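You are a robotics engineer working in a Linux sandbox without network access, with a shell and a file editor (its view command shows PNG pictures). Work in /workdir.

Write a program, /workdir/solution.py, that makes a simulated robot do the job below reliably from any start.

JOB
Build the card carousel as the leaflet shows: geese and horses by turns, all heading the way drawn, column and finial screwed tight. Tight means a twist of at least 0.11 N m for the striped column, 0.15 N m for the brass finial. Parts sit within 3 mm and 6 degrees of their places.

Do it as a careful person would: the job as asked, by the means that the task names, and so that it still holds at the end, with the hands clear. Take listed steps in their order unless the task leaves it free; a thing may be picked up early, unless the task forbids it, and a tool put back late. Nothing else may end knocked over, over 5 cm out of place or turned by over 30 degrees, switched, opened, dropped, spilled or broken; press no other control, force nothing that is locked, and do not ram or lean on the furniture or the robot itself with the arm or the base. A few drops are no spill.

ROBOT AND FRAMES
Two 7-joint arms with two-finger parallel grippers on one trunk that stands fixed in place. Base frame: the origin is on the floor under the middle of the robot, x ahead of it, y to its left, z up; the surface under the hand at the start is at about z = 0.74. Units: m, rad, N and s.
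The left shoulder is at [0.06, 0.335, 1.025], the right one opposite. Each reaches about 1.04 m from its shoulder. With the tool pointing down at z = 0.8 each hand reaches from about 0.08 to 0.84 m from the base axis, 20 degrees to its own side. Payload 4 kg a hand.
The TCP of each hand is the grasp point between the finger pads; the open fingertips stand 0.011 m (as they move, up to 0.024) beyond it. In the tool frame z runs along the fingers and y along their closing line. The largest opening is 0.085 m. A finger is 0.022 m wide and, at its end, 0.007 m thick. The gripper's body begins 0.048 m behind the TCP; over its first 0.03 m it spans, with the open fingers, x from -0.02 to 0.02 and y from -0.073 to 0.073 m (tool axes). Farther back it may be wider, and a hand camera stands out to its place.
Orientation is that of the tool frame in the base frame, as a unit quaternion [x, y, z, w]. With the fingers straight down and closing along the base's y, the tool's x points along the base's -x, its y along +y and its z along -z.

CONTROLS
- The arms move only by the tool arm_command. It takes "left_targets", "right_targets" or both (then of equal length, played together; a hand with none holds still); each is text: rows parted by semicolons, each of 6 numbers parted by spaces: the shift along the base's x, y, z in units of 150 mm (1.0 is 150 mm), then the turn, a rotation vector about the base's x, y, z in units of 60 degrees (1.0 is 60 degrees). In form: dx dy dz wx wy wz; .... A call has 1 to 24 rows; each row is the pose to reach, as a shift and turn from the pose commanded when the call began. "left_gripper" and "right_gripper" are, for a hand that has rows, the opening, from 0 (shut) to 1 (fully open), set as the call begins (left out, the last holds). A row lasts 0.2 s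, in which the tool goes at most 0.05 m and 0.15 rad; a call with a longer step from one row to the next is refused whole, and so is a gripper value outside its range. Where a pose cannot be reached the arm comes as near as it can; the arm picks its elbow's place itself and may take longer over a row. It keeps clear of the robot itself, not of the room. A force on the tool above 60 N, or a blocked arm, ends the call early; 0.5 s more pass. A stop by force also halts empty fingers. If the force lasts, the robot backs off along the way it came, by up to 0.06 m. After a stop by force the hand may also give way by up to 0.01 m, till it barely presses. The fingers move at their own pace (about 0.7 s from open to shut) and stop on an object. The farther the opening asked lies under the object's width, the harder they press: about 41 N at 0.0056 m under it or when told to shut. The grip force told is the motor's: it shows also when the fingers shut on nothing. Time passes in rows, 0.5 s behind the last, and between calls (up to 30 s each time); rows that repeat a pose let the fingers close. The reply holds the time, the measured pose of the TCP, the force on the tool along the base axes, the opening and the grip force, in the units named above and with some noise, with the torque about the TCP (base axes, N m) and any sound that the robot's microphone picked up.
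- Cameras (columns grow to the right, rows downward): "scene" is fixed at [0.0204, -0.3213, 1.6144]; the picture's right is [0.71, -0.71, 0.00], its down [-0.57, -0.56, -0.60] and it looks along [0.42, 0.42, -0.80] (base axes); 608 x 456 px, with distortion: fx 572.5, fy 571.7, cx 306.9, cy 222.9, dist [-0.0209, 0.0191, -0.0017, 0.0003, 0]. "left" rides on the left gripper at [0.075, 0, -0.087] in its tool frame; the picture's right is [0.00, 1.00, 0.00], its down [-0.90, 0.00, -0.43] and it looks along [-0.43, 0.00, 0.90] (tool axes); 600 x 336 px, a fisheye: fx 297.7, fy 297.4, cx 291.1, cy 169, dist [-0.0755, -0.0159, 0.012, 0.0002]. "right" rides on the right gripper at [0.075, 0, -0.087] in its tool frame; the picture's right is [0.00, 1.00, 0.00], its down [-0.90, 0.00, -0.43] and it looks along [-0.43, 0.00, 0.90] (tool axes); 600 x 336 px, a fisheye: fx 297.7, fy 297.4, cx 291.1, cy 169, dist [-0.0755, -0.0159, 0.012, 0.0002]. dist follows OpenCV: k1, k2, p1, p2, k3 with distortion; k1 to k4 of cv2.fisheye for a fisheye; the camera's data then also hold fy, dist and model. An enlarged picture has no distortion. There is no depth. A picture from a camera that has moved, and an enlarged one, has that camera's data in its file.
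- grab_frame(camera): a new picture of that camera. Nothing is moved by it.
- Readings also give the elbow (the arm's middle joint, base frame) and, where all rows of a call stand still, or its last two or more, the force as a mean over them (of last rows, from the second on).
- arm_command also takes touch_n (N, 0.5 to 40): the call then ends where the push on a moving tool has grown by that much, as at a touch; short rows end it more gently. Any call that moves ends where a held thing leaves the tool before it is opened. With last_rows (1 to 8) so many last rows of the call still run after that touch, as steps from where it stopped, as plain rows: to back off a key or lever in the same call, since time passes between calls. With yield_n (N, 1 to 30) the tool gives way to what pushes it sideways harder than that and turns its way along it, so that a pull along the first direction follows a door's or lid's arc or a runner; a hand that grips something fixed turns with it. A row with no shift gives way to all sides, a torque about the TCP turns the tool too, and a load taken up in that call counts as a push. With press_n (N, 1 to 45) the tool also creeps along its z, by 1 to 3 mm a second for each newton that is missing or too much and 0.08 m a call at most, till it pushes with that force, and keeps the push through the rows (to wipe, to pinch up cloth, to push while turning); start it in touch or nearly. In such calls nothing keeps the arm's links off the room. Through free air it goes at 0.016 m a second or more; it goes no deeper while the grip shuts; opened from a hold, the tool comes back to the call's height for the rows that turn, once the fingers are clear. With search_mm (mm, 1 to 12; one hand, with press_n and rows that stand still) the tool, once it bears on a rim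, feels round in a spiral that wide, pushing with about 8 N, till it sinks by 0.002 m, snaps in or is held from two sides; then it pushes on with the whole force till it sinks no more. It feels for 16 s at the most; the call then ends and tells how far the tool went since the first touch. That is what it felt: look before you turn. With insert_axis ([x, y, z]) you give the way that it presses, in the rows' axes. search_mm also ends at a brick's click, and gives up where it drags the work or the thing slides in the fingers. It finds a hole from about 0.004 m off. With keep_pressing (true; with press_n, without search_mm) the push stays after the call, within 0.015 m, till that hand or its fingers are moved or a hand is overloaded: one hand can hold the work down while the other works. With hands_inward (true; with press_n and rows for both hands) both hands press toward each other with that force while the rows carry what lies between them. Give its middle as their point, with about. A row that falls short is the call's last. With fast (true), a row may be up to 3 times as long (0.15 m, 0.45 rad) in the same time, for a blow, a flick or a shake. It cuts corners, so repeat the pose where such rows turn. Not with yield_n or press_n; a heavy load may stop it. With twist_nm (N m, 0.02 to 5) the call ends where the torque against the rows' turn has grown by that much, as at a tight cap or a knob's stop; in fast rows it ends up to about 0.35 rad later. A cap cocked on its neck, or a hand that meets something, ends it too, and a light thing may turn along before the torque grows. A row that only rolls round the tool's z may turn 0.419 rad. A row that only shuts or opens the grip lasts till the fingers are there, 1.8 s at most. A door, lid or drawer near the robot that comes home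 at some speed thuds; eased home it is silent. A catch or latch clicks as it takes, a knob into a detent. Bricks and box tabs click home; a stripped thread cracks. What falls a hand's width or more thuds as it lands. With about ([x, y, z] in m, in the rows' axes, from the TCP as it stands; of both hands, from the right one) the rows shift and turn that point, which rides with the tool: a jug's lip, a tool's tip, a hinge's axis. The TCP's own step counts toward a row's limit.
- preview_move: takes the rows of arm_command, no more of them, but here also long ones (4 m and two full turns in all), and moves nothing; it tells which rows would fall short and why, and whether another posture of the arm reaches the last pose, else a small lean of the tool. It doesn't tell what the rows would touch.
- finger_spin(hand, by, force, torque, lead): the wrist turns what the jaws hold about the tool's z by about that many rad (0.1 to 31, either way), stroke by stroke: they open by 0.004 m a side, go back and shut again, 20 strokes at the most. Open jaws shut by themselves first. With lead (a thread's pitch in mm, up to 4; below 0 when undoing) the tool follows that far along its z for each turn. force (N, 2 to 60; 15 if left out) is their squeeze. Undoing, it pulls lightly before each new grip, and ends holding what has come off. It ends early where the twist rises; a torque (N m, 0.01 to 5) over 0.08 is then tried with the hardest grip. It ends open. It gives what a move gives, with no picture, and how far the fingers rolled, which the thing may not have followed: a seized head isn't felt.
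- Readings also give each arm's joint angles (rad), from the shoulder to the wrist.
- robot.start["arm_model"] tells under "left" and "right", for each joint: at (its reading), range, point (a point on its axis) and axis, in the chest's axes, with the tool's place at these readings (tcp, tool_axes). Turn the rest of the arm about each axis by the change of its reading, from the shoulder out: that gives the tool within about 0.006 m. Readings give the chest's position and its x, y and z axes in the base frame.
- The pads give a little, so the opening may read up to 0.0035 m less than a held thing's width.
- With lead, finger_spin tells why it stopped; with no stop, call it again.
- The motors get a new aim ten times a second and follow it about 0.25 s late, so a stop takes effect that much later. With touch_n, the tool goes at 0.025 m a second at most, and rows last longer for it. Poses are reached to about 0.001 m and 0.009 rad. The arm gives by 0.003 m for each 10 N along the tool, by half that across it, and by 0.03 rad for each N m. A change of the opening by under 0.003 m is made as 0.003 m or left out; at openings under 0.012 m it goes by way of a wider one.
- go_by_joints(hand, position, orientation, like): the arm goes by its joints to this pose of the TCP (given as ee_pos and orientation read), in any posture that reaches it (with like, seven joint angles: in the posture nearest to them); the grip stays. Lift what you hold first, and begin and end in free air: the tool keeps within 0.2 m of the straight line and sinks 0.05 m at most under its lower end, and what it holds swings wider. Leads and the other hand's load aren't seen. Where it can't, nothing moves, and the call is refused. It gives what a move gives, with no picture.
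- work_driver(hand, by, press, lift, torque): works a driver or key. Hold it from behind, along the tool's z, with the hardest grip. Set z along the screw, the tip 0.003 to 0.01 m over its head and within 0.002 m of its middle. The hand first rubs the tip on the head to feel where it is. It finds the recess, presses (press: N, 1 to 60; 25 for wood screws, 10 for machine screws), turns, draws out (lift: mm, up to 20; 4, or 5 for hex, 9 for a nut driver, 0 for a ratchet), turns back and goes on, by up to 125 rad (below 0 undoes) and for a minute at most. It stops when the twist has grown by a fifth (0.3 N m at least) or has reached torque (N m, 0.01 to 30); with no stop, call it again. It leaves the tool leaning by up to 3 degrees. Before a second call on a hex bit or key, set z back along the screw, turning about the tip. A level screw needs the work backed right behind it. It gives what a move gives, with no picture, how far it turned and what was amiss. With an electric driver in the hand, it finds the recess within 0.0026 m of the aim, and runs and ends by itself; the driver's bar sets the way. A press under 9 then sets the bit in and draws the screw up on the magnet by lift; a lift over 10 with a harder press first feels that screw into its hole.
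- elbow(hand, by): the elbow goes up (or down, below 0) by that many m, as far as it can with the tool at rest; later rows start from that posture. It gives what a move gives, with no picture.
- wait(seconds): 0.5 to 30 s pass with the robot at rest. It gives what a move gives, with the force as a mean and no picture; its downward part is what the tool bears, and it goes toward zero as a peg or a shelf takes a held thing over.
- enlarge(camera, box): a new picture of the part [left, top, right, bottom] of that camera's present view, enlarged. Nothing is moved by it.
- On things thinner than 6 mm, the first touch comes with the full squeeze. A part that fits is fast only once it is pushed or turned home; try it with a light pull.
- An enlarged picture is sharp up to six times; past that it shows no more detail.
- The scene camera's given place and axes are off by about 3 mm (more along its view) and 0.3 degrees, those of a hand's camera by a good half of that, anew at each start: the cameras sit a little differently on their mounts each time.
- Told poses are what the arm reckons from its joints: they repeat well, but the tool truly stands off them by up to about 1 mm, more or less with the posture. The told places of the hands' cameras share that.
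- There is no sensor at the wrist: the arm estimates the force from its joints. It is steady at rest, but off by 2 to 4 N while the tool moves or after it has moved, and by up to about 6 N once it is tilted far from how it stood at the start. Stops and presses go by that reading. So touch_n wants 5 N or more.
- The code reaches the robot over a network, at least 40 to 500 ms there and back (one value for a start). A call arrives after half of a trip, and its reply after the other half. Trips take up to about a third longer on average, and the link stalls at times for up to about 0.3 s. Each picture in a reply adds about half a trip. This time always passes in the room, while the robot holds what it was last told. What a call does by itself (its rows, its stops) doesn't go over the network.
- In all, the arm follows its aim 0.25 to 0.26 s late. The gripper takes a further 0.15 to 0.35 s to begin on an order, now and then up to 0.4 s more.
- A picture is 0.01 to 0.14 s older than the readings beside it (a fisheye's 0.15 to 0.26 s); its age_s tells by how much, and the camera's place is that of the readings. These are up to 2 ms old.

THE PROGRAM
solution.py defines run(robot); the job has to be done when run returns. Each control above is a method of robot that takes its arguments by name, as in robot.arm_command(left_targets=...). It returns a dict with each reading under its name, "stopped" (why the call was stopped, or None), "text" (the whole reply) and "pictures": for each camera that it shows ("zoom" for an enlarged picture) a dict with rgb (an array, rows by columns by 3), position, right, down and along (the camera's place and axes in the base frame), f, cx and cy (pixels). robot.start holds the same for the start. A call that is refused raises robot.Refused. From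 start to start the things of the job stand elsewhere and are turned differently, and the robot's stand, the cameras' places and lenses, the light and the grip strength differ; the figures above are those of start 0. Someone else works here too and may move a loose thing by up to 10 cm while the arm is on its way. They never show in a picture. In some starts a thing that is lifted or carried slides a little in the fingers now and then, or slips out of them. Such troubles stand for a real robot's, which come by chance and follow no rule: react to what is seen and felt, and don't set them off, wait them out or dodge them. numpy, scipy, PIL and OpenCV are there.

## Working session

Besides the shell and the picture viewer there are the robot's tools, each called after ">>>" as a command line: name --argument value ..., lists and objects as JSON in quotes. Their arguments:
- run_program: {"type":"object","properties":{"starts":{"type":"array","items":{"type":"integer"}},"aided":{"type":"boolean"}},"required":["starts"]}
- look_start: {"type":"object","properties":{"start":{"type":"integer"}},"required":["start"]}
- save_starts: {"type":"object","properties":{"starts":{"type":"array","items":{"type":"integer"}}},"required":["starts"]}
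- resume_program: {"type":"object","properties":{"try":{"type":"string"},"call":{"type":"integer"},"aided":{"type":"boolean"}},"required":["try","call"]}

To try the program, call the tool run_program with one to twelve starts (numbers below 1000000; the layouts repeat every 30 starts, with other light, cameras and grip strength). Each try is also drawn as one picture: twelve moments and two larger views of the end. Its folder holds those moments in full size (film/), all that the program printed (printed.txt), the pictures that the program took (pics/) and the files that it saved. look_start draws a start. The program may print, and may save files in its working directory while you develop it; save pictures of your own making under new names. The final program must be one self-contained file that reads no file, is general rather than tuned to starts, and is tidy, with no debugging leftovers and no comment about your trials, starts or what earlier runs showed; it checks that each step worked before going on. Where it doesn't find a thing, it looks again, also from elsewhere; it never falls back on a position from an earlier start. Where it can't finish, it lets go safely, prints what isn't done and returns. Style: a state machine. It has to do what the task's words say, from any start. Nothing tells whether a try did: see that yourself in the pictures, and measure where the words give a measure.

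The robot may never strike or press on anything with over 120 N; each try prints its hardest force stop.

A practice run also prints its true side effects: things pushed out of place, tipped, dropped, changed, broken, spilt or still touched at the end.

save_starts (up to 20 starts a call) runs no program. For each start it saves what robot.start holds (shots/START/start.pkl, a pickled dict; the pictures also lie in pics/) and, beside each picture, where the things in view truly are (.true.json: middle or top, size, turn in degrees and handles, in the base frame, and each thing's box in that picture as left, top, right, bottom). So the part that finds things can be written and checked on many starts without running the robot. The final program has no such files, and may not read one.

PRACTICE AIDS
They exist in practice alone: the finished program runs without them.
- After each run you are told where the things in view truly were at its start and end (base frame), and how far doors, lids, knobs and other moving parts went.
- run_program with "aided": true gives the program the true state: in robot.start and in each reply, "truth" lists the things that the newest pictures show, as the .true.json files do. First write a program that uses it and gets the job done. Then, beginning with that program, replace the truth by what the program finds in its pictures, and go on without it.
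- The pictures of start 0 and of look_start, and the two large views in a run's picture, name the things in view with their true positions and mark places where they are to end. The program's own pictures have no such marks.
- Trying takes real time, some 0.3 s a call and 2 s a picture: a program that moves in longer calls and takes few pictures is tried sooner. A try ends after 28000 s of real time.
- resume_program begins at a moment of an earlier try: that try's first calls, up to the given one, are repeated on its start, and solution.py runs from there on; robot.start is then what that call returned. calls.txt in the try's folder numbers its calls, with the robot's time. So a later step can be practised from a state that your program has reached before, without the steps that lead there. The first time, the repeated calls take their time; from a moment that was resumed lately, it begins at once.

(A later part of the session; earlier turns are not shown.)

```bash
cd /workdir && cat src/15_survey.py src/20_shapes.py src/25_kinds.py
```

```text
# ---------------------------------------------------------------- the survey

WORK_AREA = ((0.13, 0.97), (-0.60, 0.56))
CELL = 2 * MM
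PLAIN_TINTS = [(0.07, -0.02), (0.16, -0.165), (-0.35, -0.05)]  # of paper, table and base


def above(value, limit, softness=0.05):
    return np.clip(0.5 + (value - limit) / (2 * softness), 0, 1)


def tints(rgb):
    """Lightness, and red and blue against green, all as logarithms."""
    logs = np.log(rgb + 5)
    return logs.mean(-1), logs[..., 0] - logs[..., 1], logs[..., 2] - logs[..., 1]


def colour_cast(views):
    """A camera's colour cast: the shift that lays the tints of paper, table and base on ones that it often sees."""
    rgb = np.concatenate([v.rgb[(unhidden(v) > 0) & (np.abs(v.rgb.max(2) - 165) < 85)] for v in views])
    bins = np.arange(-1.005, 1, 0.01)
    often = np.log1p(cv2.GaussianBlur(np.histogram2d(*tints(rgb)[1:], [bins, bins])[0], (0, 0), 1))
    casts = grid(0.01, 0.2 * EX, 0.2 * EY)[:, :2]
    return casts[sum(often[tuple(np.digitize(casts + tint, bins).T - 1)] for tint in PLAIN_TINTS).argmax()]


def unhidden(view):
    """1 where a whole picture shows the room, 0 at the open fingers and the dark border."""
    down, across = np.indices(view.rgb.shape[:2]) - view.middle[::-1, None, None]
    fingers = (down > 0.1 * view.f) & (np.abs(across) > 0.27 * view.f)
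    return (~fingers & (np.hypot(across, down) < 0.9 * view.f)).astype(np.float32)


def colour_layers(view, cast):
    """For each colour of the kit, how far each pixel shows it."""
    light, red, blue = tints(view.rgb)
    red, blue = red - cast[0], blue - cast[1]
    lit, glaring = above(view.rgb.max(2), 30, 10) * unhidden(view), above(view.rgb[..., 1], 235, 12)
    green = above(-red, 0.12) * above(-blue, -0.1) * above(blue, -0.25) * lit
    mat_light = np.median(light[green > 0.5]) if (green > 0.5).any() else 0.0
    layers = {
        "green": green,
        "mint": green * above(light - mat_light - 2.5 * (red + 0.23), 0.38, 0.12),
        "blue": above(blue, 0.12) * above(blue - red, 0.2),
        "red": above(red, 0.42, 0.1) * above(blue, -0.02),
        "pink": above(red, 0.16) * above(blue, -0.08),
        "white": above(-np.abs(red), -0.14) * above(-np.abs(blue), -0.13),
        "wood": above(red, 0.02) * above(-blue, 0.1),
        "yellow": above(red, -0.02) * above(-blue, 0.2 - 0.1 * glaring) * above(-blue - red, 0.02),
        "gold": above(red, -0.02) * above(-blue, 0.4, 0.12) * above(-blue - red, 0.15),
    }
    return {"any": unhidden(view), **{name: (layer * lit).astype(np.float32) for name, layer in layers.items()}}


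def any_of(layers, colours):
    return np.minimum(sum(layers[colour] for colour in colours.split()), 1)


class Patch:
    """Points of a part, of which at least a share show one of some colours (or, if not wanted, none of them)."""

    def __init__(self, colours, points, share=1.0, wanted=True):
        self.colours, self.points = colours, np.atleast_2d(points)
        self.share, self.wanted = share, wanted

    def merit(self, share):
        """From the share of its points that show the colours."""
        return 0.02 + 0.98 * np.minimum((share if self.wanted else 1 - share) / self.share, 1)


class Survey:
    """Whole pictures from several places, laid together over the work area at any height."""

    def __init__(self, views, casts):
        self.views = views
        self.layers = [colour_layers(view, cast) for view, cast in zip(views, casts)]
        self.coarse = [np.arange(low, high, 4 * CELL) for low, high in WORK_AREA]
        self.size = tuple(4 * len(axis) for axis in self.coarse)
        self.corner = np.array([low for low, _ in WORK_AREA]) - 1.5 * CELL
        self.maps = {}

    def level(self, colours, z):
        """A map over x and y of how far these colours are seen at a height."""
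        step = int(round((z - MAT_Z) / (4 * MM)))
        if (colours, step) not in self.maps:
            x, y = np.meshgrid(*self.coarse, indexing="ij")
            plane = np.stack([x, y, np.full_like(x, MAT_Z + step * 4 * MM)], -1)
            shown, seen = np.zeros((2,) + self.size, np.float32)
            for view, layers in zip(self.views, self.layers):
                at = cv2.resize(view.project(plane).astype(np.float32), self.size[::-1])
                shown += cv2.remap(any_of(layers, colours), at, None, cv2.INTER_LINEAR)
                seen += cv2.remap(layers["any"], at, None, cv2.INTER_LINEAR)
            self.maps[colours, step] = (255 * shown / np.maximum(seen, 1)).astype(np.uint8)
        return self.maps[colours, step]

    def match(self, patches, pose):
        """A map of how well the patches fit, for every shift of the pose in x and y."""
        total = np.ones(self.size, np.float32)
        for patch in patches:
            shown, seen = np.zeros((2,) + self.size, np.uint16)
            for point in pose.point(patch.points):
                offsets = np.round(point[:2] / CELL).astype(int)
                to = tuple(slice(max(-k, 0), n - max(k, 0)) for k, n in zip(offsets, self.size))
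                source = tuple(slice(max(k, 0), n - max(-k, 0)) for k, n in zip(offsets, self.size))
                shown[to] += self.level(patch.colours, point[2])[source]
                seen[to] += self.level("any", point[2])[source]
            total *= patch.merit(shown / np.maximum(seen, np.float32(0.6 * 255 * len(patch.points))))
        return total

    def search(self, patches, attitudes, likelihood=None, count=1, apart=30 * MM):
        """The best places of a part as (merit, pose), best first.

        attitudes are poses over the origin; likelihood tells of points how well the part may be there.
        """
        best, which = np.zeros(self.size, np.float32), np.zeros(self.size, int)
        for k, attitude in enumerate(attitudes):
            merit = cv2.GaussianBlur(self.match(patches, attitude), (0, 0), 0.7)
            which[merit > best] = k
            best = np.maximum(best, merit)
        places = np.dstack([*(np.indices(self.size) * CELL + self.corner[:, None, None]), np.zeros(self.size)])
        if likelihood:
            best *= likelihood(places)
        found = []
        for _ in range(count):
            cell = np.unravel_index(best.argmax(), self.size)
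            found.append((best[cell], attitudes[which[cell]].shifted(places[cell])))
            cv2.circle(best, (int(cell[1]), int(cell[0])), int(apart / CELL), 0, -1)
        return found




# ---------------------------------------------------------------- the parts' shapes
# A part's origin is the middle of its foot, and its z points up as it is mounted.

def base_shape(eye):
    return circle(BASE_HEIGHT - BASE_BEVEL, BASE_RADIUS, 120)


def shaft_shape(eye):
    """The tip of the spindle or of the column's rod, with the origin at its end."""
    return np.concatenate([circle(-SHAFT_BEVEL, SHAFT_RADIUS, 20), flanks(eye, SHAFT_RADIUS, -10 * MM, -2 * MM, 8)])


def washer_shape(eye):
    return np.concatenate([circle(WASHER_HEIGHT, WASHER_RADIUS, 40), circle(WASHER_HEIGHT, BORE_RADIUS, 16)])


def slot_shape(eye):
    """A slot in the deck, in the frame of the figure that stands in it."""
    corners = np.array([(1, 1), (-1, 1), (-1, -1), (1, -1), (1, 1)]) * [SLOT_LENGTH / 2, SLOT_WIDTH / 2]
    return polygon(np.column_stack([corners, np.full(5, TAB_LENGTH)]), 2 * MM)


# The figures' seats in the deck's frame: they head anticlockwise, as seen from above.
SEATS = [Pose(SLOT_CIRCLE * heading(a) + (DECK_HEIGHT - TAB_LENGTH) * EZ).spun(a + np.pi / 2) for a in degrees(0, 360, 60)]


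def disc_shape(eye):
    """The deck without its slots."""
    hub_top = DECK_HEIGHT + DECK_HUB_HEIGHT
    return np.concatenate([circle(DECK_HEIGHT, DECK_RADIUS, 70), circle(hub_top, DECK_HUB_RADIUS, 24)])


deck_shape = joined(disc_shape, *[moved(slot_shape, seat) for seat in SEATS])


def column_shape(eye):
    tip = COLUMN_HEIGHT + ROD_LENGTH - SHAFT_BEVEL
    hidden = np.clip(-COLUMN_RADIUS * steepness(eye, COLUMN_HEIGHT), 0, 40 * MM)
    return np.concatenate([rim(eye, 0, COLUMN_RADIUS, 12, -1), flanks(eye, COLUMN_RADIUS, 0, COLUMN_HEIGHT, 16),
                           rim(eye, COLUMN_HEIGHT, COLUMN_RADIUS, 12), rim(eye, tip, SHAFT_RADIUS, 6),
                           flanks(eye, SHAFT_RADIUS, COLUMN_HEIGHT + hidden + 2 * MM, tip - MM, 10)])


def canopy_shape(eye):
    return np.concatenate([circle(CANOPY_RIM, CANOPY_RADIUS, 70), circle(CANOPY_HEIGHT, CANOPY_HUB_RADIUS, 24),
                           circle(CANOPY_HEIGHT, BORE_RADIUS, 12)])


def socket_shape(eye):
    """The finial's top with the hole for the flag, with the origin in the hole's mouth."""
    return np.concatenate([circle(0, FINIAL_TOP_RADIUS, 20), circle(0, FINIAL_BORE, 16)])


def finial_shape(eye):
    top_seen = steepness(eye, FINIAL_HEIGHT) > 0.3
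    return np.concatenate([rim(eye, 0, FINIAL_RADIUS, 14, -1), flanks(eye, FINIAL_RADIUS, 0, FINIAL_WAIST, 6),
                           flanks(eye, FINIAL_RADIUS, FINIAL_WAIST, FINIAL_HEIGHT, 6, FINIAL_RADIUS - FINIAL_TOP_RADIUS),
                           rim(eye, FINIAL_HEIGHT, FINIAL_TOP_RADIUS, 10),
                           circle(FINIAL_HEIGHT, FINIAL_BORE, 12)[:12 * top_seen]])


def in_plane(*corners):
    """Points in the plane of a flat part, from millimetres along its x and z."""
    return np.array([(x, 0, z) for x, z in corners]) * MM


def card(corners, thickness=3.2 * MM, spacing=2.5 * MM):
    """The shape of a flat piece; its edge runs anticlockwise through the corners, seen from -y."""
    edge = polygon(corners, spacing)

    def shape(eye):
        edge_seen = dot(np.cross(edge[:, 1], -EY), eye - edge[:, 0]) > 0
        return np.concatenate([placed(edge[edge_seen | (side * eye[1] > thickness / 2)], Pose(side * thickness / 2 * EY))
                               for side in (-1, 1)])
    return shape


LOWER_POLE = in_plane((11, 9.6), (11, 14.1), (3.5, 14.1), (3.5, 37))
lower_pole_shape = joined(card(LOWER_POLE, spacing=1.5 * MM), card(LOWER_POLE[::-1] * [-1, 1, 1], spacing=1.5 * MM))
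upper_pole_shape = card(in_plane((3.5, 59), (3.5, 101.1), (-3.5, 101.1), (-3.5, 59)))
GOOSE_BODY = in_plane((-22.9, 58.1), (-19.6, 49.1), (-18.7, 45.1), (-16.3, 41.4), (-10.4, 38.2), (-2.2, 36.9), (5, 38.3),
                      (10.9, 42), (13.3, 46.5), (12.1, 51.2), (15, 58.5), (14.5, 65.2), (17.1, 66.7), (22.9, 67.5),
                      (16, 72.2), (13.4, 73.4), (9, 72), (7.9, 68.8), (8.9, 59.5), (7, 55), (3.6, 56.4), (-3.1, 57.3),
                      (-10.4, 56.2), (-16.3, 53), (-22.9, 58.1))
HORSE_BODY = in_plane((-20.6, 42.1), (-16.5, 47.6), (-13.8, 44.1), (-20.7, 29.3), (-18.4, 27.3), (-13.3, 35.6),
                      (-10.9, 42.9), (-1.9, 41), (8.1, 43.2), (13.9, 40.2), (13.1, 31.8), (15.2, 30.4), (16.7, 31.7),
                      (17.9, 42.2), (12.1, 45.5), (12.9, 48.7), (12.4, 51.8), (15.3, 60.1), (20.7, 57.9), (23.5, 61.2),
                      (21.6, 64), (13.4, 69), (10, 74.2), (9, 67.4), (7.5, 64.7), (4.7, 56.4), (-2.1, 57.1), (-9, 56.5),
                      (-14.4, 54), (-17.3, 54), (-23.2, 44.3), (-20.6, 42.1))


def tab_shape(eye):
    """The foot of a figure, seen edge on."""
    side = np.sign(eye[0])
    tip = millimetres((5.5, -1.5, 2.5), (5.5, -0.6, 0), (5.5, 0.6, 0), (5.5, 1.5, 2.5)) * [side, 1, 1]
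    tip[[0, 3], 0] = 7 * MM * side
    sides = [line(millimetres(11 * side, y, 9.6), millimetres(11 * side, y, 14.1), 5) for y in (-1.6, 1.6)]
    return np.concatenate([polygon(tip, 0.4 * MM)] + sides)


def beyond_tab(eye):
    """Where the sides of a figure seen edge on would run on, past its tab."""
    x = 5.5 * np.sign(eye[0])
    return np.concatenate([line(millimetres(x, y, -1), millimetres(x, y, -5), 5) for y in (-1.5, 1.5)])


def flag_shape(eye):
    pennant = card(in_plane((2.5, 23.9), (25.5, 31.9), (2.5, 39.9)), 1.2 * MM, 2 * MM)
    return np.concatenate([flanks(eye, FLAG_RADIUS, 13 * MM, FLAG_LENGTH - 2 * MM, 14), pennant(eye),
                           facing_arc(eye, FLAG_LENGTH - MM, FLAG_RADIUS, 8, far=eye[2] > FLAG_LENGTH)])


def flag_foot_shape(eye):
    return np.concatenate([flanks(eye, FLAG_RADIUS, 2 * MM, 20 * MM, 10), facing_arc(eye, 1.5 * MM, FLAG_RADIUS, 12)])


def beyond_flag_foot(eye):
    return flanks(eye, FLAG_RADIUS, -6 * MM, -2 * MM, 5)


# ---------------------------------------------------------------- the kinds of parts

class Prism:
    """A solid along z: a rectangle with these half sides, widened all round by the radius."""

    def __init__(self, low, high, radius=0.0, half=(0, 0), x=0.0):
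        self.low, self.high, self.radius, self.half, self.x = low, high, radius, np.array(half), x

    def distance(self, points):
        """How far points lie outside it."""
        x, y, z = points.T
        x, y = np.maximum(np.abs(x - self.x) - self.half[0], 0), np.maximum(np.abs(y) - self.half[1], 0)
        beside = np.maximum(np.sqrt(x * x + y * y) - self.radius, 0)
        beyond = np.maximum(np.maximum(self.low - z, z - self.high), 0)
        return np.sqrt(beside * beside + beyond * beyond)

    def surface(self, spacing=12 * MM):
        corners = np.array([(1, 1, 0), (-1, 1, 0), (-1, -1, 0), (1, -1, 0), (1, 1, 0)]) * np.append(self.half, 0)
        rim = (ring(0, self.radius, max(8, int(6 * self.radius / spacing))) if self.radius
               else np.concatenate([corners[1:], polygon(corners, spacing)[:, 0]]))
        levels = np.linspace(self.low, self.high, int((self.high - self.low) / (1.5 * spacing)) + 2)
        return np.concatenate([rim + [self.x, 0, z] for z in levels])


def ring(z, radius, count):
    return circle(z, radius, count)[:, 0]


def rings(count, *levels):
    """Points on circles about z, each given in millimetres as its height and radius."""
    return np.concatenate([ring(z * MM, radius * MM, count) for z, radius in levels])


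def on_axis(*heights):
    return np.outer(heights, EZ) * MM


def fingertip_reach(opening):
    """How far the fingertips stand beyond the TCP; they swing out on a link as they shut."""
    return np.sqrt(57.5 ** 2 - (opening / MM / 2 - 5.5) ** 2) * MM - 33 * MM


@dataclass
class Grip:
    """A way to hold a part."""
    tool: Pose      # in the part's frame
    width: float
    opening: float  # of the fingers before they shut, and after they let go
    dislike: float = 0.0


def grips(width, lowest, inset, tilts, yaws=range(0, 360, 15), x=0.0):
    """Grips on a thing this wide with no finger lower than lowest.

    The tool's axis meets the upright through x at inset behind the fingertips. The first tilt is liked best.
    """
    choices, opening = [], width + (14 * MM if width < 10 * MM else 12 * MM)
    for tilt in np.array(tilts) * DEG:
        z = lowest + inset * np.cos(tilt) + FINGER_WIDTH / 2 * abs(np.sin(tilt))
        back = Pose((inset - fingertip_reach(width)) * EZ)
        choices += [Grip(Pose([x, 0, z], tool_axes(yaw * DEG, tilt)) @ back, width, opening,
                         0.7 * abs(tilt - tilts[0] * DEG)) for yaw in yaws]
    return choices


def leaning_grips(width, lowest):
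    """Grips on a round part that stands too close to something for an upright hand."""
    return [replace(grip, dislike=1.0) for grip in grips(width, lowest, 3 * MM, (-25, 25), range(0, 360, 30))]


LAID = Pose(R=turn(90 * DEG * EY))  # a round part on its side, with its top towards x
ROUND_ROLLS = [(1.5 * abs(roll), roll) for roll in degrees(-30, 31, 10)]
FACES = [(0.0, -90 * DEG), (0.0, 90 * DEG)]


def lying_grips(width, along, depth, rolls=ROUND_ROLLS, spare=12 * MM, dislike=0.0):
    """Grips on a part that lies on its side: upright ones, and such that can stand it up.

    The fingers reach below its axis by the depth, and come down with this much to spare between them.
    rolls are their turns about that axis, each with its dislike.
    """
    return [Grip(LAID.inverse() @ grip.tool.turned(roll * EX, np.zeros(3)), width, width + spare,
                 dislike + 0.3 * grip.dislike + cost)
            for yaw, tilts in ((0, (-45, -55, -35, -20, 0, 15, 30)), (180, (0, -30, -15, 20)))
            for grip in grips(width, -depth, 0.7 * depth, tilts, (yaw,), along) for cost, roll in rolls]


def edge_grips(width, along, dislike=0.0):
    """Grips on the edges of a flat part that lies on either face; the deeper, the better."""
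    return [grip for depth in millimetres(3, 2.2, 1.5, 0.8)
            for grip in lying_grips(width, along, depth, FACES, 8 * MM, dislike + 0.3 - 100 * depth)]


@dataclass(eq=False)
class Kind:
    """What is known of a part before it is seen."""
    name: str
    shape: Callable
    patches: list                       # its colours, as it stands
    solids: list                        # its bulk
    seat: float                         # the height of its foot in the carousel
    rests: tuple = (MAT_Z,)             # heights at which its foot may be found
    period: float = 0.0                 # the turn after which it looks alike; 0 if it is round
    width: float = 0.0                  # between the fingers
    grips: list = field(default_factory=list)
    lying_grips: list = field(default_factory=list)
    lying_patches: list = None          # its colours as it lies, if they differ
    socket: Callable = None             # the shape of what it is put on or in, with the origin at the mouth
    mouth: float = 0.0                  # the height of that mouth
    foot: Callable = None               # for a slim part, the shape of the end that goes in
    beyond_foot: Callable = None
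    twist: float = 0.0                  # the least twist that counts as tight, in N m

    def __post_init__(self):
        self.surface = np.concatenate([solid.surface() for solid in self.solids])
        self.thread = THREAD_LENGTH if self.twist else 0.0
        self.height = self.surface[:, 2].max()
        self.middle = self.height / 2 * EZ
        self.size = np.linalg.norm(self.surface - self.middle, axis=1).max()
        self.radius = np.linalg.norm(self.surface[:, :2], axis=1).max()

    def standing(self, step):
        """The ways in which it may stand over the origin, by steps of turn."""
        return [Pose(z * EZ).spun(yaw) for z in self.rests for yaw in np.arange(0, self.period or step, step)]

    def fallen(self, step, floors):
        """The ways in which it may lie on these floors with its middle over the origin; a disc may be propped up."""
        faces = [roll for _, roll in FACES] if self.foot else [0.0]
        tipped = [Pose(R=turn(lean * DEG * EY)) @ Pose(-self.middle).spun(face)
                  for lean in ([90] if self.lying_grips else [2, 15, 28, 41]) for face in faces]
        return [Pose((z - pose.point(self.surface)[:, 2].min()) * EZ).spun(yaw) @ pose
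                for pose in tipped for z in floors for yaw in np.arange(0, 2 * np.pi, step)]

    def guesses(self, spotted):
        """How it may be placed where it was spotted, each with its leeway about its middle; the likeliest first."""
        middle, sector, spin = spotted.point(self.middle), 60 * DEG, 32 if self.period else 0
        yaws = sector * np.array([0, 3, 1, -1, 2, -2] if self.period > sector else [0])
        standing = [(Pose(at_height(middle, z)).spun(spotted.yaw + yaw), leeway(10, 10, 0, (0, 0, spin)))
                    for z in sorted(self.rests, key=lambda z: abs(z - spotted.p[2])) for yaw in yaws]
        if spotted.lean < 45 * DEG:
            tipped = [(spotted, leeway(10, 10, 12, (20, 20, spin)))]
            upright = tipped + standing if spotted.p[2] > max(self.rests) + 3 * MM else standing + tipped
        elif self.foot:
            return [(spotted @ Pose(R=turn(flip * EZ)), leeway(8, 12, 8, (25, 12, 35))) for flip in (0, np.pi)]
        else:
            upright = [(spotted, leeway(6, 10, 0.17 * self.height / MM, (12, 12, 0)))] + standing
        lying = self.fallen(sector, (MAT_Z,)) if self.lying_grips and not self.foot else []
        return upright + [(pose.shifted(at_height(middle, 0)), leeway(8, 10, 10, (32, 25, 0))) for pose in lying]

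    def second_guesses(self, pose):
        """For a slim part of which only the pole has been fitted: rolled any way about it, and with either end first."""
        poses = [pose, pose.turned(np.pi * pose.R[:, 0], pose.point(self.middle))] if self.foot and pose.lean > 20 * DEG else []
        return [(guess, leeway(3, 3, 10, (4, 4, 180))) for guess in poses]


def figure(name, body, colour, points):
    own = [Patch(colour, points, 0.7), Patch("gold yellow", on_axis(24, 32, 68, 80, 94), 0.6),
           Patch("white pink", in_plane((-12, 68), (-14, 80), (14, 86)), wanted=False)]
    in_holder = [Patch("wood", millimetres((12, 6, 10), (-12, 6, 10), (12, -6, 10), (-12, -6, 10))),
                 Patch("white pink wood", rings(8, (30, 30)), 0.8, wanted=False)]
    face_up = [Patch(colour, in_plane((-3, 5), (3, 5)), 0.4),
               Patch("gold", in_plane((-11, 21), (11, 21), (-11, 90), (11, 90), (0, 110)), wanted=False)]
    solids = [Prism(0, TAB_LENGTH + FIGURE_HEIGHT, half=millimetres(3.5, 1.5)),
              Prism(27 * MM, 74 * MM, half=millimetres(23, 1.5))]
    return Kind(name, joined(lower_pole_shape, upper_pole_shape, card(body)), own + in_holder, solids, DECK_TOP - TAB_LENGTH,
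                rests=(HOLDER_TOP - TAB_LENGTH,), period=2 * np.pi, width=FIGURE_THICKNESS,
                grips=grips(FIGURE_THICKNESS, 76 * MM, 17 * MM, (30, 20, 25, 35), (0, 180)),
                lying_grips=edge_grips(7 * MM, 88 * MM) + edge_grips(22 * MM, 12 * MM, 0.3), lying_patches=own + face_up,
                socket=raised(slot_shape, -TAB_LENGTH), mouth=DECK_TOP, foot=tab_shape, beyond_foot=beyond_tab)


BASE = Kind(
    "base", base_shape,
    [Patch("mint", np.concatenate([rings(16, (20, 70)), rings(4, (20, 35))])),
     Patch("mint", rings(16, (20, 83)), wanted=False), Patch("gold yellow", on_axis(35, 45, 55), 0.6)],
    [Prism(0, BASE_HEIGHT, BASE_RADIUS), Prism(BASE_HEIGHT, BASE_HEIGHT + SPINDLE_LENGTH, SHAFT_RADIUS)], MAT_Z)

WASHER = Kind(
    "washer", washer_shape,
    [Patch("blue", rings(8, (4, 11))), Patch("blue", rings(8, (4, 22)), wanted=False)],
    [Prism(0, WASHER_HEIGHT, WASHER_RADIUS)], BASE_TOP, rests=(MAT_Z + 8 * MM, MAT_Z),
    width=2 * WASHER_RADIUS, grips=grips(2 * WASHER_RADIUS, 0.3 * MM, 0, (0,)), socket=shaft_shape, mouth=SPINDLE_TOP)

DECK = Kind(
    "deck", deck_shape,
    [Patch("yellow", np.concatenate([rings(16, (10, 64)), rings(6, (10, 32))])),
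     Patch("yellow", rings(16, (10, 78)), wanted=False)],
    [Prism(0, DECK_HEIGHT, DECK_RADIUS), Prism(DECK_HEIGHT, DECK_HEIGHT + DECK_HUB_HEIGHT, DECK_HUB_RADIUS)],
    BASE_TOP + WASHER_HEIGHT, period=60 * DEG, width=2 * DECK_HUB_RADIUS,
    grips=grips(2 * DECK_HUB_RADIUS, DECK_HEIGHT + 2 * MM, 6 * MM, (0, -10, -20)), socket=shaft_shape, mouth=SPINDLE_TOP)

COLUMN = Kind(
    "column", column_shape,
    [Patch("red pink white", rings(4, (5, 8), (26, 8), (51, 8), (76, 8))),
     Patch("red", rings(5, (11, 7), (41, 7), (71, 7)), 0.3), Patch("gold", on_axis(92, 99, 106, 113, 120, 127), 0.6),
     Patch("red pink", np.concatenate([rings(4, (21, 32), (61, 32)), on_axis(-14, 99, 107)]), wanted=False)],
    [Prism(0, COLUMN_HEIGHT, COLUMN_RADIUS), Prism(COLUMN_HEIGHT, COLUMN_HEIGHT + ROD_LENGTH, SHAFT_RADIUS)],
    COLUMN_TOP - COLUMN_HEIGHT, width=2 * COLUMN_RADIUS,
    grips=grips(2 * COLUMN_RADIUS, COLUMN_HEIGHT - 11 * MM, 0, (0,)) + leaning_grips(2 * COLUMN_RADIUS, 52 * MM),
    lying_grips=(lying_grips(2 * COLUMN_RADIUS, 58 * MM, 13 * MM)
                 + lying_grips(2 * COLUMN_RADIUS, 58 * MM, 9 * MM, dislike=0.3)
                 + lying_grips(2 * SHAFT_RADIUS, COLUMN_HEIGHT + 27 * MM, 11 * MM, dislike=0.8)
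                 + lying_grips(2 * SHAFT_RADIUS, COLUMN_HEIGHT + 27 * MM, 5 * MM, spare=6 * MM, dislike=1.1)
                 + lying_grips(2 * COLUMN_RADIUS, 50 * MM, 5 * MM, spare=6 * MM, dislike=1.0)
                 + lying_grips(2 * COLUMN_RADIUS, 25 * MM, 5 * MM, spare=6 * MM, dislike=1.2)),
    socket=shaft_shape, mouth=SPINDLE_TOP, twist=0.11)

GOOSE = figure("goose", GOOSE_BODY, "white", in_plane((-15, 46), (-8, 41), (5, 43), (8, 50), (11.5, 62), (12, 70)))
HORSE = figure("horse", HORSE_BODY, "pink", in_plane((-10, 50), (-2, 46), (7, 49), (11, 60), (17, 63), (-15, 36)))

CANOPY = Kind(
    "canopy", canopy_shape,
    [Patch("red pink white", np.concatenate([rings(16, (9, 72)), rings(7, (23, 40))])),
     Patch("red", rings(19, (14, 60)), 0.4), Patch("red", rings(19, (6, 86)), wanted=False),
     Patch("yellow", rings(4, (48, 8)), 0.6)],
    [Prism(0, 12 * MM, CANOPY_RADIUS), Prism(12 * MM, 22 * MM, 62 * MM), Prism(22 * MM, 32 * MM, 40 * MM),
     Prism(32 * MM, CANOPY_HEIGHT, CANOPY_HUB_RADIUS)],
    CANOPY_TOP - CANOPY_HEIGHT, width=2 * CANOPY_HUB_RADIUS,
    grips=grips(2 * CANOPY_HUB_RADIUS, CANOPY_HEIGHT - CANOPY_HUB_HEIGHT + 1 * MM, 6 * MM, (0, -10, -20)),
    socket=raised(shaft_shape, CANOPY_SKIRT), mouth=ROD_TOP - CANOPY_SKIRT)

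FINIAL = Kind(
    "finial", finial_shape,
    [Patch("gold yellow", np.concatenate([rings(6, (7, 7)), rings(3, (21, 4))])), Patch("gold", rings(6, (9, 6)), 0.5),
     Patch("yellow wood", rings(10, (7, 21)), wanted=False)],
    [Prism(0, FINIAL_WAIST, FINIAL_RADIUS), Prism(FINIAL_WAIST, FINIAL_HEIGHT, FINIAL_TOP_RADIUS)],
    CANOPY_TOP, width=2 * FINIAL_RADIUS,
    grips=grips(2 * FINIAL_RADIUS, 2 * MM, 0, (0,)) + leaning_grips(2 * FINIAL_RADIUS, 1 * MM),
    lying_grips=lying_grips(2 * FINIAL_RADIUS, 13 * MM, 9 * MM), socket=shaft_shape, mouth=ROD_TOP, twist=0.15)

FLAG_PATCHES = [Patch("blue", in_plane((6, 29.5), (6, 34.5), (12, 32)), 0.5), Patch("wood", on_axis(18, 26, 34, 42, 50), 0.6)]
FLAG = Kind(
    "flag", flag_shape,
    FLAG_PATCHES + [Patch("wood", rings(6, (11, 8))), Patch("wood blue", rings(8, (11, 26)), 0.8, wanted=False)],
    [Prism(0, FLAG_LENGTH, FLAG_RADIUS), Prism(24 * MM, 40 * MM, half=millimetres(12, 1), x=14 * MM)],
    FINIAL_TOP - FLAG_DEPTH, period=2 * np.pi, width=2 * FLAG_RADIUS,
    grips=grips(2 * FLAG_RADIUS, 36 * MM, 12 * MM, (20, 10, 30), (0, 180)),
    lying_grips=edge_grips(2 * FLAG_RADIUS, 45 * MM) + edge_grips(2 * FLAG_RADIUS, 9 * MM, 0.3),
    lying_patches=FLAG_PATCHES + [Patch("wood", on_axis(4, 11), 0.5),
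                                  Patch("blue", in_plane((-7, 30), (14, 19), (14, 42)), wanted=False)],
    socket=socket_shape, mouth=FINIAL_TOP, foot=flag_foot_shape, beyond_foot=beyond_flag_foot)

FIGURES = (GOOSE, HORSE)
STEPS = [WASHER, DECK, COLUMN] + 3 * [GOOSE] + 3 * [HORSE] + [CANOPY, FINIAL, FLAG]
```

```bash
cd /workdir && cat src/30_hand.py src/35_room.py
```

```text
# ---------------------------------------------------------------- the hands

def finger_surfaces(opening):
    """Points on each of the two fingers, in the tool's axes."""
    heights = np.arange(0, 50, 7) * MM
    thickness = np.interp(heights, millimetres(0, 15, 22, 45), millimetres(7, 8, 15, 28))
    half_width = np.interp(heights, millimetres(25, 60), millimetres(11, 20))
    finger = np.array([(x * half, opening / 2 + y, fingertip_reach(opening) - height)
                       for height, thick, half in zip(heights, thickness, half_width)
                       for x in np.linspace(-1, 1, 5) for y in (0, thick)])
    return finger, finger * [1, -1, 1]


def hand_solids(opening):
    """A gripper behind its fingers, its camera and its wrist, in the tool's axes."""
    links = [Prism(z, z, half=(15 * MM, shut + (73 * MM - shut) * opening / FULL_OPENING))
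             for z, shut in millimetres((-37, 40), (-48, 50), (-62, 62), (-78, 62))]
    boxes = [Prism(low, high, half=half, x=x) for low, high, x, *half in millimetres(
        (-78, -37, 0, 20, 38), (-120, -80, -43, 13, 18), (-126, -80, 68, 32, 16), (-180, -140, 58, 25, 46))]
    return links + boxes + [Prism(-240 * MM, -78 * MM, 39 * MM), Prism(-360 * MM, -240 * MM, 60 * MM)]


@lru_cache(maxsize=64)
def hand_surface(opening):
    return np.concatenate([*finger_surfaces(opening),
                           *(solid.surface(np.clip(-solid.high / 8, 8 * MM, 25 * MM)) for solid in hand_solids(opening))])


def lean_and_spin(pose):
    """A tool's axes as its yaw with the fingers down, and the level rotation vector that then leans it."""
    leaning = turn_onto(-EZ, pose.R[:, 2])
    return turn_vector(leaning), bearing(leaning.T @ pose.R[:, 1]) - np.pi / 2


def way_out(tool):
    """The steepest direction in which open fingers leave a thing without brushing it, scaled to a rise of 1."""
    closing = tool.R[:, 1]
    return (EZ - closing[2] * closing) / (1 - closing[2] ** 2)


def thinned(way, step, angle):
    """Of stacked poses close together, those after the first that lie about a step or an angle apart."""
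    strides = np.maximum(np.linalg.norm(np.diff(way.p, axis=0), axis=1) / step, turn_between(way[1:], way[:-1]) / angle)
    covered = np.cumsum(strides)
    marks = np.linspace(0, covered[-1], int(covered[-1]) + 2)[1:-1]
    return [way[k + 1] for k in np.searchsorted(covered, marks)] + [way[-1]]


class Link:
    """The robot and its newest readings."""

    def __init__(self, robot):
        self.robot = robot
        self.readings = robot.start

    def call(self, control, **arguments):
        try:
            reply = getattr(self.robot, control)(**arguments)
        except self.robot.Refused as refusal:
            raise Trouble(f"{control} was refused: {refusal}") from None
        if "t" in reply:
            self.readings = reply
        return reply


class Hand:
    """One arm, its gripper and its camera."""

    def __init__(self, link, side):
        self.link, self.side = link, side
        self.sense = 1 if side == "left" else -1
        self.lens = link.robot.start["pictures"][side]
        self.mount_error = np.zeros(6)
        self.cast = np.zeros(2)
        self.astray = False  # whether it has fallen short of its commanded pose
        self.rest = Pose([0.38, 0.56 * self.sense, 1.05], tool_axes(170 * DEG * self.sense))

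    def reading(self, name):
        return np.array(self.link.readings[f"{self.side}_{name}"])

    @property
    def pose(self):
        return Pose(self.reading("ee_pos"), Rotation.from_quat(self.reading("orientation")).as_matrix())

    @property
    def width(self):
        return float(self.reading("width"))

    def posture(self, pose):
        """With the elbow up: the arm's stretch, and the wrist's swivel, bend and roll at this pose."""
        z = pose.R[..., 2]
        span = pose.p - WRIST_TO_TCP * z - SHOULDER[self.side]
        stretch, side = np.linalg.norm(span, axis=-1), unit(np.cross(EZ, span))
        cosine = np.clip((UPPER_ARM ** 2 + stretch ** 2 - FOREARM ** 2) / (2 * UPPER_ARM * stretch), -1, 1)[..., None]
        forearm = unit(span - UPPER_ARM * (cosine * unit(span) + np.sqrt(1 - cosine ** 2) * np.cross(unit(span), side)))
        hinge = unit(np.cross(forearm, z))
        return (stretch, angle_about(forearm, side, hinge), np.arccos(dot(forearm, z)),
                angle_about(z, hinge, -pose.R[..., 1]))

    def strain(self, pose):
        """How awkward a pose is for the arm; up to 1 it is likely to be reached."""
        stretch, swivel, bend, roll = self.posture(pose)
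        return np.max(np.abs([(stretch - 0.5) / 0.22, swivel / 2.0, (bend - 1.1) / 0.85, roll / 3.3]), axis=0)

    def effort(self, pose, limit=1.0):
        """The cost of a pose in a plan; it grows with the strain, and as the wrist nears the trunk."""
        strain, wrist = self.strain(pose), pose.p - WRIST_TO_TCP * pose.R[..., 2]
        off_trunk = np.hypot(np.maximum(wrist[..., 0], 0), np.maximum(self.sense * wrist[..., 1] + 0.05, 0))
        return np.where(strain > limit, np.inf, strain ** 4 + 15 * np.maximum(0.3 - off_trunk, 0))

    def way(self, start, goal, bow=np.zeros(3), straighten=0.0):
        """Stacked poses from the start to the goal, turning the way round that the wrist allows.

        Midway they lie off the straight line by the bow, and lose that share of their lean.
        """
        share = np.linspace(0, 1, 400)[:, None]
        bulge = np.sin(np.pi * share)
        (lean, spin), (last_lean, last_spin) = lean_and_spin(start), lean_and_spin(goal)
        leans = turns((lean + share * (last_lean - lean)) * (1 - straighten * bulge))
        for swing in sorted(wrap(last_spin - spin) + 2 * np.pi * np.array([-1, 0, 1]), key=abs)[:2]:
            way = Pose(start.p + share * (goal.p - start.p) + bulge * bow,
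                       leans @ turns((spin + share * swing) * EZ) @ tool_axes(0))
            rolls = np.unwrap(np.append(self.sense * self.reading("joint angles")[6], self.posture(way)[3]))
            if abs(swing) < 5 * DEG or abs(rolls[-1]) < np.pi + (0.3 if abs(swing) < 20 * DEG else 0):
                break
        return way

    def rows(self, poses):
        """The shifts and turns that lead from the present pose through these, also beyond half a turn."""
        here, turned, rows = self.pose, np.zeros(3), []
        for pose in poses:
            short = turn_vector(pose.R @ here.R.T)
            turned = min(short, short - 2 * np.pi * unit(short + 1e-12), key=lambda v: np.linalg.norm(v - turned))
            rows.append(np.append(pose.p - here.p, turned))
        return rows

    def targets(self, rows):
        units = np.repeat([0.15, 60 * DEG], 3)
        return {f"{self.side}_targets": ";".join(" ".join(f"{v:.6f}" for v in row / units) for row in rows)}

    def can_follow(self, way, *onward):
        """Asks the robot whether the arm gets to this way, along it, and from there to the onward poses."""
        poses = [way[0]] + thinned(way, 0.06, 0.25)
        kept = np.unique(np.linspace(0, len(poses) - 1, 24 - len(onward)).round().astype(int))
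        reply = self.link.call("preview_move", **self.targets(self.rows([poses[k] for k in kept] + list(onward))))
        return "fall short" not in reply["text"]

    def send(self, rows, **options):
        """Rows of shifts and turns from the pose last commanded; returns why they were stopped, if they were."""
        reply = self.link.call("arm_command", **self.targets(rows), **options)
        self.astray = self.astray or "out of reach" in reply["text"]
        return reply["stopped"]

    def follow(self, way, step=0.04):
        poses = thinned(way, step, 0.12) + [way[-1]]
        for k in range(0, len(poses), 24):
            stopped = self.send(self.rows(poses[k:k + 24]))
            if stopped or self.astray:
                raise Trouble(f"the {self.side} arm did not get through: {stopped or 'out of reach'}")

    def move(self, goal):
        self.follow(self.way(self.pose, goal))

    def settle(self):
        """Brings the commanded pose back to where the arm is, after it fell short."""
        if self.astray:
            self.astray = False
            self.link.call("go_by_joints", hand=self.side, position=self.reading("ee_pos").tolist(),
                           orientation=self.reading("orientation").tolist(), like=self.reading("joint angles").tolist())

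    def shift(self, by, step=0.02, **options):
        """A straight move from the pose last commanded; returns why it was stopped, if it was."""
        count = int(np.linalg.norm(by) / step) + 1
        for rows in np.array_split(np.tile(np.append(by / count, np.zeros(3)), (count, 1)), -(-count // 24)):
            stopped = self.send(np.cumsum(rows, axis=0), **options)
            if stopped:
                return stopped
        return None

    def roll(self, angle, step, **options):
        """Turns the tool about the upright; returns why it was stopped, if it was."""
        angles = np.linspace(0, angle, int(abs(angle) / step) + 2)
        return self.send([np.append(np.zeros(5), a) for a in (*angles, angle)], **options)

    def grip(self, opening):
        self.send([np.zeros(6)], **{f"{self.side}_gripper": float(np.clip(opening / FULL_OPENING, 0, 1))})

    def holds(self, grip):
        return max(grip.width - 4 * MM, 1.5 * MM) < self.width < grip.width + 3 * MM

    def glance(self):
        """A whole picture."""
        return View(self.link.call("grab_frame", camera=self.side)["pictures"][self.side], self.mount_error)

    def look(self, point, radius):
        """An enlarged picture of what lies within the radius about the point, without the fingers."""
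        local = (self.pose @ CAMERA).inverse().point(point)
        middle = self.lens["f"] * through_fisheye(local, self.lens["dist"]) + [self.lens["cx"], self.lens["cy"]]
        size = np.array(self.lens["rgb"].shape[1::-1])
        widest = (0.9 * self.lens["f"] - abs(middle[0] - self.lens["cx"])) / np.sqrt(2)
        half = max(min(self.lens["f"] * np.arctan(radius / np.linalg.norm(local)), size.min() / 2, widest), 45)
        middle = np.clip(middle, half, size - half)
        box = [int(round(v)) for v in (*(middle - half), *(middle + half))]
        view = View(self.link.call("enlarge", camera=self.side, box=box)["pictures"]["zoom"], self.mount_error)
        for finger in finger_surfaces(self.width):
            view.blind(view.tool.point(finger))
        return view

    def calibrate(self, views, shape, poses, height):
        """Finds how the camera truly sits on its mount, from views of a round part that stands at this height.

        poses are that part's poses as fitted in each view; returns its true pose.
        """
        edges = [Edges(v, seen_outline(shape, p, v), 3) for v, p in zip(views, poses)]
        start = Pose(at_height(np.mean([p.p for p in poses], 0), height))
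        spread = np.array([2 * MM] * 3 + [0.12 * DEG] * 3 + [10 * MM, 10 * MM, 0.1 * MM, 0.03 * DEG, 0.03 * DEG, 0])

        def misfits(values):
            pose = start.nudged(values[6:] * spread[6:])
            for view in views:
                view.set_mount(values[:6] * spread[:6])
            return np.concatenate([e.misfit(v, seen_outline(shape, pose, v)) for v, e in zip(views, edges)])

        values = least_squares(lambda x: np.append(np.arctan(misfits(x) / 3), x), np.zeros(12)).x
        if np.percentile(np.abs(misfits(values)), 85) > 2.5:
            raise Trouble(f"the {self.side} camera's views of the base do not agree")
        self.mount_error = values[:6] * spread[:6]
        return start.nudged(values[6:] * spread[6:])


# ---------------------------------------------------------------- the room

def on_sheet(*places):
    """Points of the leaflet, from millimetres to the right of its middle and up from its foot."""
    return np.array([(up * np.sin(LEAFLET_LEAN), -right, up * np.cos(LEAFLET_LEAN)) for right, up in places]) * MM


def sectors(first):
    """Points in every other sector of the striped disc that the leaflet shows."""
    return on_sheet(*[(127 + 24 * np.cos(a), 50 + 24 * np.sin(a)) for a in degrees(first, 360, 60)])


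def mat_border(margin):
    """Points along the mat's long sides and along its ends, outside it by the margin."""
    x, y = MAT_HALF + margin
    return (np.concatenate([line((s * x, -y, 0), (s * x, y, 0), 10)[:, 0] for s in (-1, 1)]),
            np.concatenate([line((-x, s * y, 0), (x, s * y, 0), 6)[:, 0] for s in (-1, 1)]))


MAT_PATCHES = ([Patch("green", points, 0.9) for points in mat_border(-6 * MM)]
               + [Patch("green", points, wanted=False) for points in mat_border(6 * MM)])
LEAFLET_PATCHES = [Patch("red", sectors(15), 0.8), Patch("white wood", sectors(45), 0.8),
                   Patch("red pink", on_sheet((-24, 59), (51, 152)), 0.6),
                   Patch("yellow green", on_sheet((-24, 30), (-151, 115), (-50, 115), (51, 115)), 0.7),
                   Patch("white wood", on_sheet(*[(right, up) for right in (-195, -108, 30, 190) for up in (16, 90)]))]
LEAFLET = Prism(0, LEAFLET_LENGTH, half=(30 * MM, LEAFLET_HALF_WIDTH), x=30 * MM)
SHEET = Pose(R=turn(LEAFLET_LEAN * EY))
HOLDER = Prism(0, 13 * MM, 11 * MM)
BESIDE_THE_MAT = [(Pose(side * (MAT_HALF[1] + 0.37) * EY), Prism(0, 0.12, half=(0.4, 0.3))) for side in (-1, 1)]
FAR = 50 * MM
LOW_FLOORS = ((MAT_Z + TABLE_Z) / 2, MAT_Z + 8 * MM)  # under a part that has fallen, flat or propped
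HIGH_FLOORS = (BASE_TOP, DECK_TOP + 2 * MM, CANOPY_TOP - 26 * MM)  # the same on the carousel


@dataclass(eq=False)
class Part:
    kind: Kind
    pose: Pose = None      # None while it has not been seen
    mounted: bool = False  # put into its seat
    turned: float = 0.0    # down its thread
    tight: bool = False
    checked: bool = False  # seen to sit in its seat

    @property
    def middle(self):
        return self.pose.point(self.kind.middle)

    @property
    def top(self):
        return self.pose.point(self.kind.surface)[:, 2].max()

    @property
    def lying(self):
        return self.pose.lean > 45 * DEG


@dataclass
class Load:
    """A part in a hand."""
    hand: Hand
    part: Part
    grip: Grip
    source: Pose       # where it was taken from
    goal: Pose = None  # where it is being put

    @property
    def taken_lying(self):
        return self.source.lean > 45 * DEG

    def pose(self, tool=None):
        """Where the part is, or would be with the tool at this pose."""
        return (tool or self.hand.pose) @ self.grip.tool.inverse()

    def place_at(self, pose, tool=None):
        """Notes that the part is at this pose."""
        self.grip = replace(self.grip, tool=pose.inverse() @ (tool or self.hand.pose))


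class Room:
    """Where everything is thought to be."""

    def __init__(self):
        self.parts = [Part(BASE, mounted=True, checked=True)] + [Part(kind) for kind in STEPS]
        self.mat = self.leaflet = None
        self.carousel = Pose()  # on its axis at z = 0, turned as the deck is
        self.holders = []
        self.load = None
        self.leads = []      # further poses at which the survey may have seen the sought part
        self.left_at = None  # where that part has left the hand
        self.blanks = []     # points at which it was not found
        self.bumps = []      # poses that a hand could not get down to

    def mounted(self, *kinds):
        return [part for part in self.parts if part.mounted and (part.kind in kinds or not kinds)]

    def loose(self, kind):
        return [part for part in self.parts if part.kind is kind and not part.mounted]

    def to_do(self):
        """The kinds of the parts that are not yet in their places, in the leaflet's order."""
        return [part.kind for part in self.parts if not part.checked]

    def load_of(self, hand):
        return self.load if self.load and self.load.hand is hand else None

    def add_to_carousel(self, part, pose):
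        part.pose, part.mounted = pose, True
        if part.kind is DECK:
            self.carousel = Pose(self.carousel.p, pose.R)

    def move_carousel(self, pose):
        for part in self.mounted():
            part.pose = pose @ self.carousel.inverse() @ (part.pose or Pose(part.kind.seat * EZ))
        self.carousel = pose

    def on_mat(self, points, margin=0.0):
        return (np.abs(self.mat.inverse().point(points)[..., :2]) < MAT_HALF + margin).all(-1)

    def over_floor(self, points):
        """The least height of the points above mat and table."""
        return (points[..., 2] - np.where(self.on_mat(points, 4 * MM), MAT_Z, TABLE_Z)).min()

    def gap(self, points, without=()):
        """The least distance of the points from everything that stands on the table, up to FAR."""
        if self.mat is None:
            return FAR
        points = points[points[:, 2] < TABLE_Z + LEAFLET_LENGTH + FAR]
        low, high = points.min(0, initial=np.inf) - FAR, points.max(0, initial=-np.inf) + FAR
        solids = [(self.leaflet @ SHEET, LEAFLET)] + [(self.mat @ pose, solid) for pose, solid in BESIDE_THE_MAT]
        solids += [(holder, HOLDER) for holder in self.holders if HOLDER_TOP > low[2]]
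        for part in self.standing_about():
            if part not in without and (np.maximum(low - part.middle, part.middle - high) < part.kind.size).all():
                solids += [(part.pose, solid) for solid in part.kind.solids]
        return min(solid.distance((points - pose.p) @ pose.R).min(initial=FAR) for pose, solid in solids)

    def standing_about(self):
        """The parts that have been seen and are not in a hand."""
        return [part for part in self.parts if part.pose and not (self.load and self.load.part is part)]

    def read(self, survey, sought):
        """Takes from a survey where the mat, the leaflet, the carousel and the loose parts are.

        The larger parts are placed first. The sought part, if there is one, may also have fallen.
        """
        if self.mat is None:
            self.read_furniture(survey)
        self.read_carousel(survey)
        loose = [part for part in self.parts if not part.mounted and not (self.load and self.load.part is part)]
        for part in loose:
            part.pose = None
        for kind in sorted({part.kind for part in loose}, key=lambda kind: (-kind.size, kind.name)):
            lying = kind.fallen(8 * DEG, LOW_FLOORS[:1]) if kind is COLUMN else []
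            spotted = self.spot(survey, kind, kind.patches, kind.standing(10 * DEG) + lying, self.on_table)
            for part in loose:
                if part.kind is kind and part is not sought and spotted:
                    part.pose = spotted.pop(0)[1]
            if sought in loose and sought.kind is kind:
                self.leads = self.leads_for(survey, kind, spotted)
                sought.pose = self.leads.pop(0) if self.leads else None
        if not self.holders:
            self.holders = [Pose(at_height(part.pose.p, MAT_Z)) for part in self.parts
                            if part.pose and part.kind in (WASHER, GOOSE, HORSE, FLAG)]

    def spot(self, survey, kind, patches, attitudes, region):
        """Where a loose part may be, as (merit, pose), best first; a place that a bulky part takes up counts less."""
        bulky = [(part.pose, solid) for part in self.standing_about() if not part.kind.foot for solid in part.kind.solids]

        def vacancy(pose):
            points = pose.point(kind.surface)
            taken = np.any([solid.distance((points - at.p) @ at.R) < MM for at, solid in bulky], axis=0)
            return max(1 - 3 * taken.mean(), 0.1)

        found = survey.search(patches, attitudes, region, 30) if attitudes else []
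        return sorted([(merit * vacancy(pose), pose) for merit, pose in found if merit > 0.03], key=lambda f: -f[0])

    def leads_for(self, survey, kind, standing):
        """The poses at which to look for the sought part, the likeliest first."""
        def weighed(merit, pose):
            middle = pose.point(kind.middle)
            off = level_distance(middle, self.left_at.point(kind.middle)) if self.left_at else 0.0
            tried = sum(np.linalg.norm(middle - blank) < 15 * MM for blank in self.blanks)
            return merit * (0.15 + np.exp(-(off / 0.13) ** 2)) * 0.4 ** tried, pose

        def best(found, count):
            return sorted([weighed(*lead) for lead in found], key=lambda lead: -lead[0])[:count]

        fallen = [lead for floors, region in ((LOW_FLOORS, self.on_table), (HIGH_FLOORS, self.on_carousel))
                  for lead in self.spot(survey, kind, kind.lying_patches or kind.patches, kind.fallen(10 * DEG, floors), region)]
        found = best(standing, 3) + [(merit * (1.0 if self.left_at else 0.25), pose) for merit, pose in best(fallen, 3)]
        leads = [pose for _, pose in sorted(found, key=lambda lead: -lead[0])]
        seated = self.left_at and self.on_carousel(self.left_at.p) and self.left_at.p[2] < kind.mouth
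        return [self.left_at] + leads if seated else leads

    def read_furniture(self, survey):
        (mat_merit, mat), = survey.search(MAT_PATCHES, [Pose(MAT_Z * EZ).spun(a) for a in degrees(-12, 13, 1)])
        (merit, leaflet), = survey.search(LEAFLET_PATCHES, [Pose(TABLE_Z * EZ).spun(a) for a in degrees(-20, 21, 1)])
        if min(mat_merit, merit) < 0.05:
            raise Trouble("the mat or the leaflet is not in sight")
        self.mat, self.leaflet = mat, leaflet

    def fit_leaflet_behind(self, part):
        """Puts the leaflet back as far as a well measured part seems to reach into it."""
        x, y, _ = (self.leaflet @ SHEET).inverse().point(part.pose.point(part.kind.surface)).T
        depth = x[np.abs(y) < LEAFLET_HALF_WIDTH - 20 * MM].max(initial=0.0)
        self.leaflet = self.leaflet @ Pose(min(depth / np.cos(LEAFLET_LEAN), 8 * MM) * EX)

    def read_carousel(self, survey):
        widest = self.widest()
        (merit, axis), = survey.search(widest.patches, [Pose(widest.seat * EZ)], lambda p: self.on_mat(p, -20 * MM))
        if merit < 0.05:
            raise Trouble("the carousel is not in sight")
        pose = Pose(at_height(axis.p, 0), self.carousel.R)
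        if widest is DECK and self.riders():
            patches = [Patch(patch.colours, (self.carousel.inverse() @ part.pose).point(patch.points), patch.share)
                       for part in self.mounted(*FIGURES) for patch in part.kind.patches[:2]]
            (_, spun), = survey.search(patches, [Pose(R=pose.R).spun(a) for a in degrees(0, 360, 6)],
                                       lambda p: np.linalg.norm(p - pose.p, axis=-1) < 5 * MM)
            pose = Pose(pose.p, spun.R)
        self.move_carousel(pose)

    def on_table(self, points):
        """How well a loose part may be at these points: on or near the mat, and before the leaflet."""
        on_plan, on_mat = self.leaflet.inverse().point(points), self.mat.inverse().point(points)
        return (((on_plan[..., 0] < 0) | (np.abs(on_plan[..., 1]) > LEAFLET_HALF_WIDTH))
                * self.on_mat(points, np.array([0.2, 0.06])) * np.where(on_mat[..., 0] > -MAT_HALF[0] - 0.02, 1.0, 0.3))

    def on_carousel(self, points):
        return np.linalg.norm((points - self.carousel.p)[..., :2], axis=-1) < BASE_RADIUS + 20 * MM

    def widest(self):
        """The kind of the uppermost disc of the carousel."""
        return self.mounted(BASE, DECK, CANOPY)[-1].kind

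    def carousel_shape(self):
        """The outlines of what is seen of the carousel from above, in the frame of its uppermost disc."""
        widest, last = self.widest(), [part.kind for part in self.mounted() if part.kind not in FIGURES][-1]
        shapes = [raised(disc_shape if kind is DECK else kind.shape, kind.seat - widest.seat) for kind in {widest, last}]
        if widest is DECK:
            shapes += [moved(lower_pole_shape if k in self.riders() else slot_shape, seat) for k, seat in enumerate(SEATS)]
        return joined(*shapes)

    def riders(self):
        """The kinds of the mounted figures, by the numbers of their seats."""
        return {round(bearing(self.carousel.inverse().point(part.pose.p)) / DECK.period) % len(SEATS): part.kind
                for part in self.mounted(*FIGURES)}

    def seats(self, kind):
        """The places in the carousel for the next part of this kind, each with a cost."""
        if kind not in FIGURES:
            on_axis_at = Pose(at_height(self.carousel.p, kind.seat))
            return [(0.5 * abs(a) if kind is FLAG else 0.0, on_axis_at.spun(self.mat.yaw - np.pi / 2 + a))
                    for a in degrees(-180, 180, 15)]
        taken = self.riders()
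        return [(0.0, self.carousel.shifted(DECK.seat * EZ) @ seat) for k, seat in enumerate(SEATS)
                if k not in taken and all((other is kind) == ((k - j) % 2 == 0) for j, other in taken.items())]

    def places(self, kind, taken_lying):
        """The seats for a part; a figure that is taken up lying may first be stood in any free slot, either way round."""
        slots = [(1.0, self.carousel.shifted(DECK.seat * EZ) @ seat.spun(flip)) for k, seat in enumerate(SEATS)
                 for flip in (0, np.pi) if kind in FIGURES and taken_lying and k not in self.riders()]
        return self.seats(kind) + slots

    def is_seat(self, kind, pose):
        return any(level_distance(pose.p, seat.p) < 5 * MM and turn_between(pose, seat) < 10 * DEG
                   for _, seat in self.seats(kind))

    def free_spots(self, part, room):
        """Points on the mat with this much room round them, the nearest to the carousel first."""
        around = np.concatenate([on_axis(5), ring(5 * MM, room - 20 * MM, 16), rings(12, (80, 55), (125, 55))])
        spots = [p for p in self.mat.point(grid(30 * MM, 0.12 * EX, 0.33 * EY)) if self.gap(p + around, [part]) > 20 * MM]
        return sorted(spots, key=lambda p: level_distance(p, self.carousel.p))
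```

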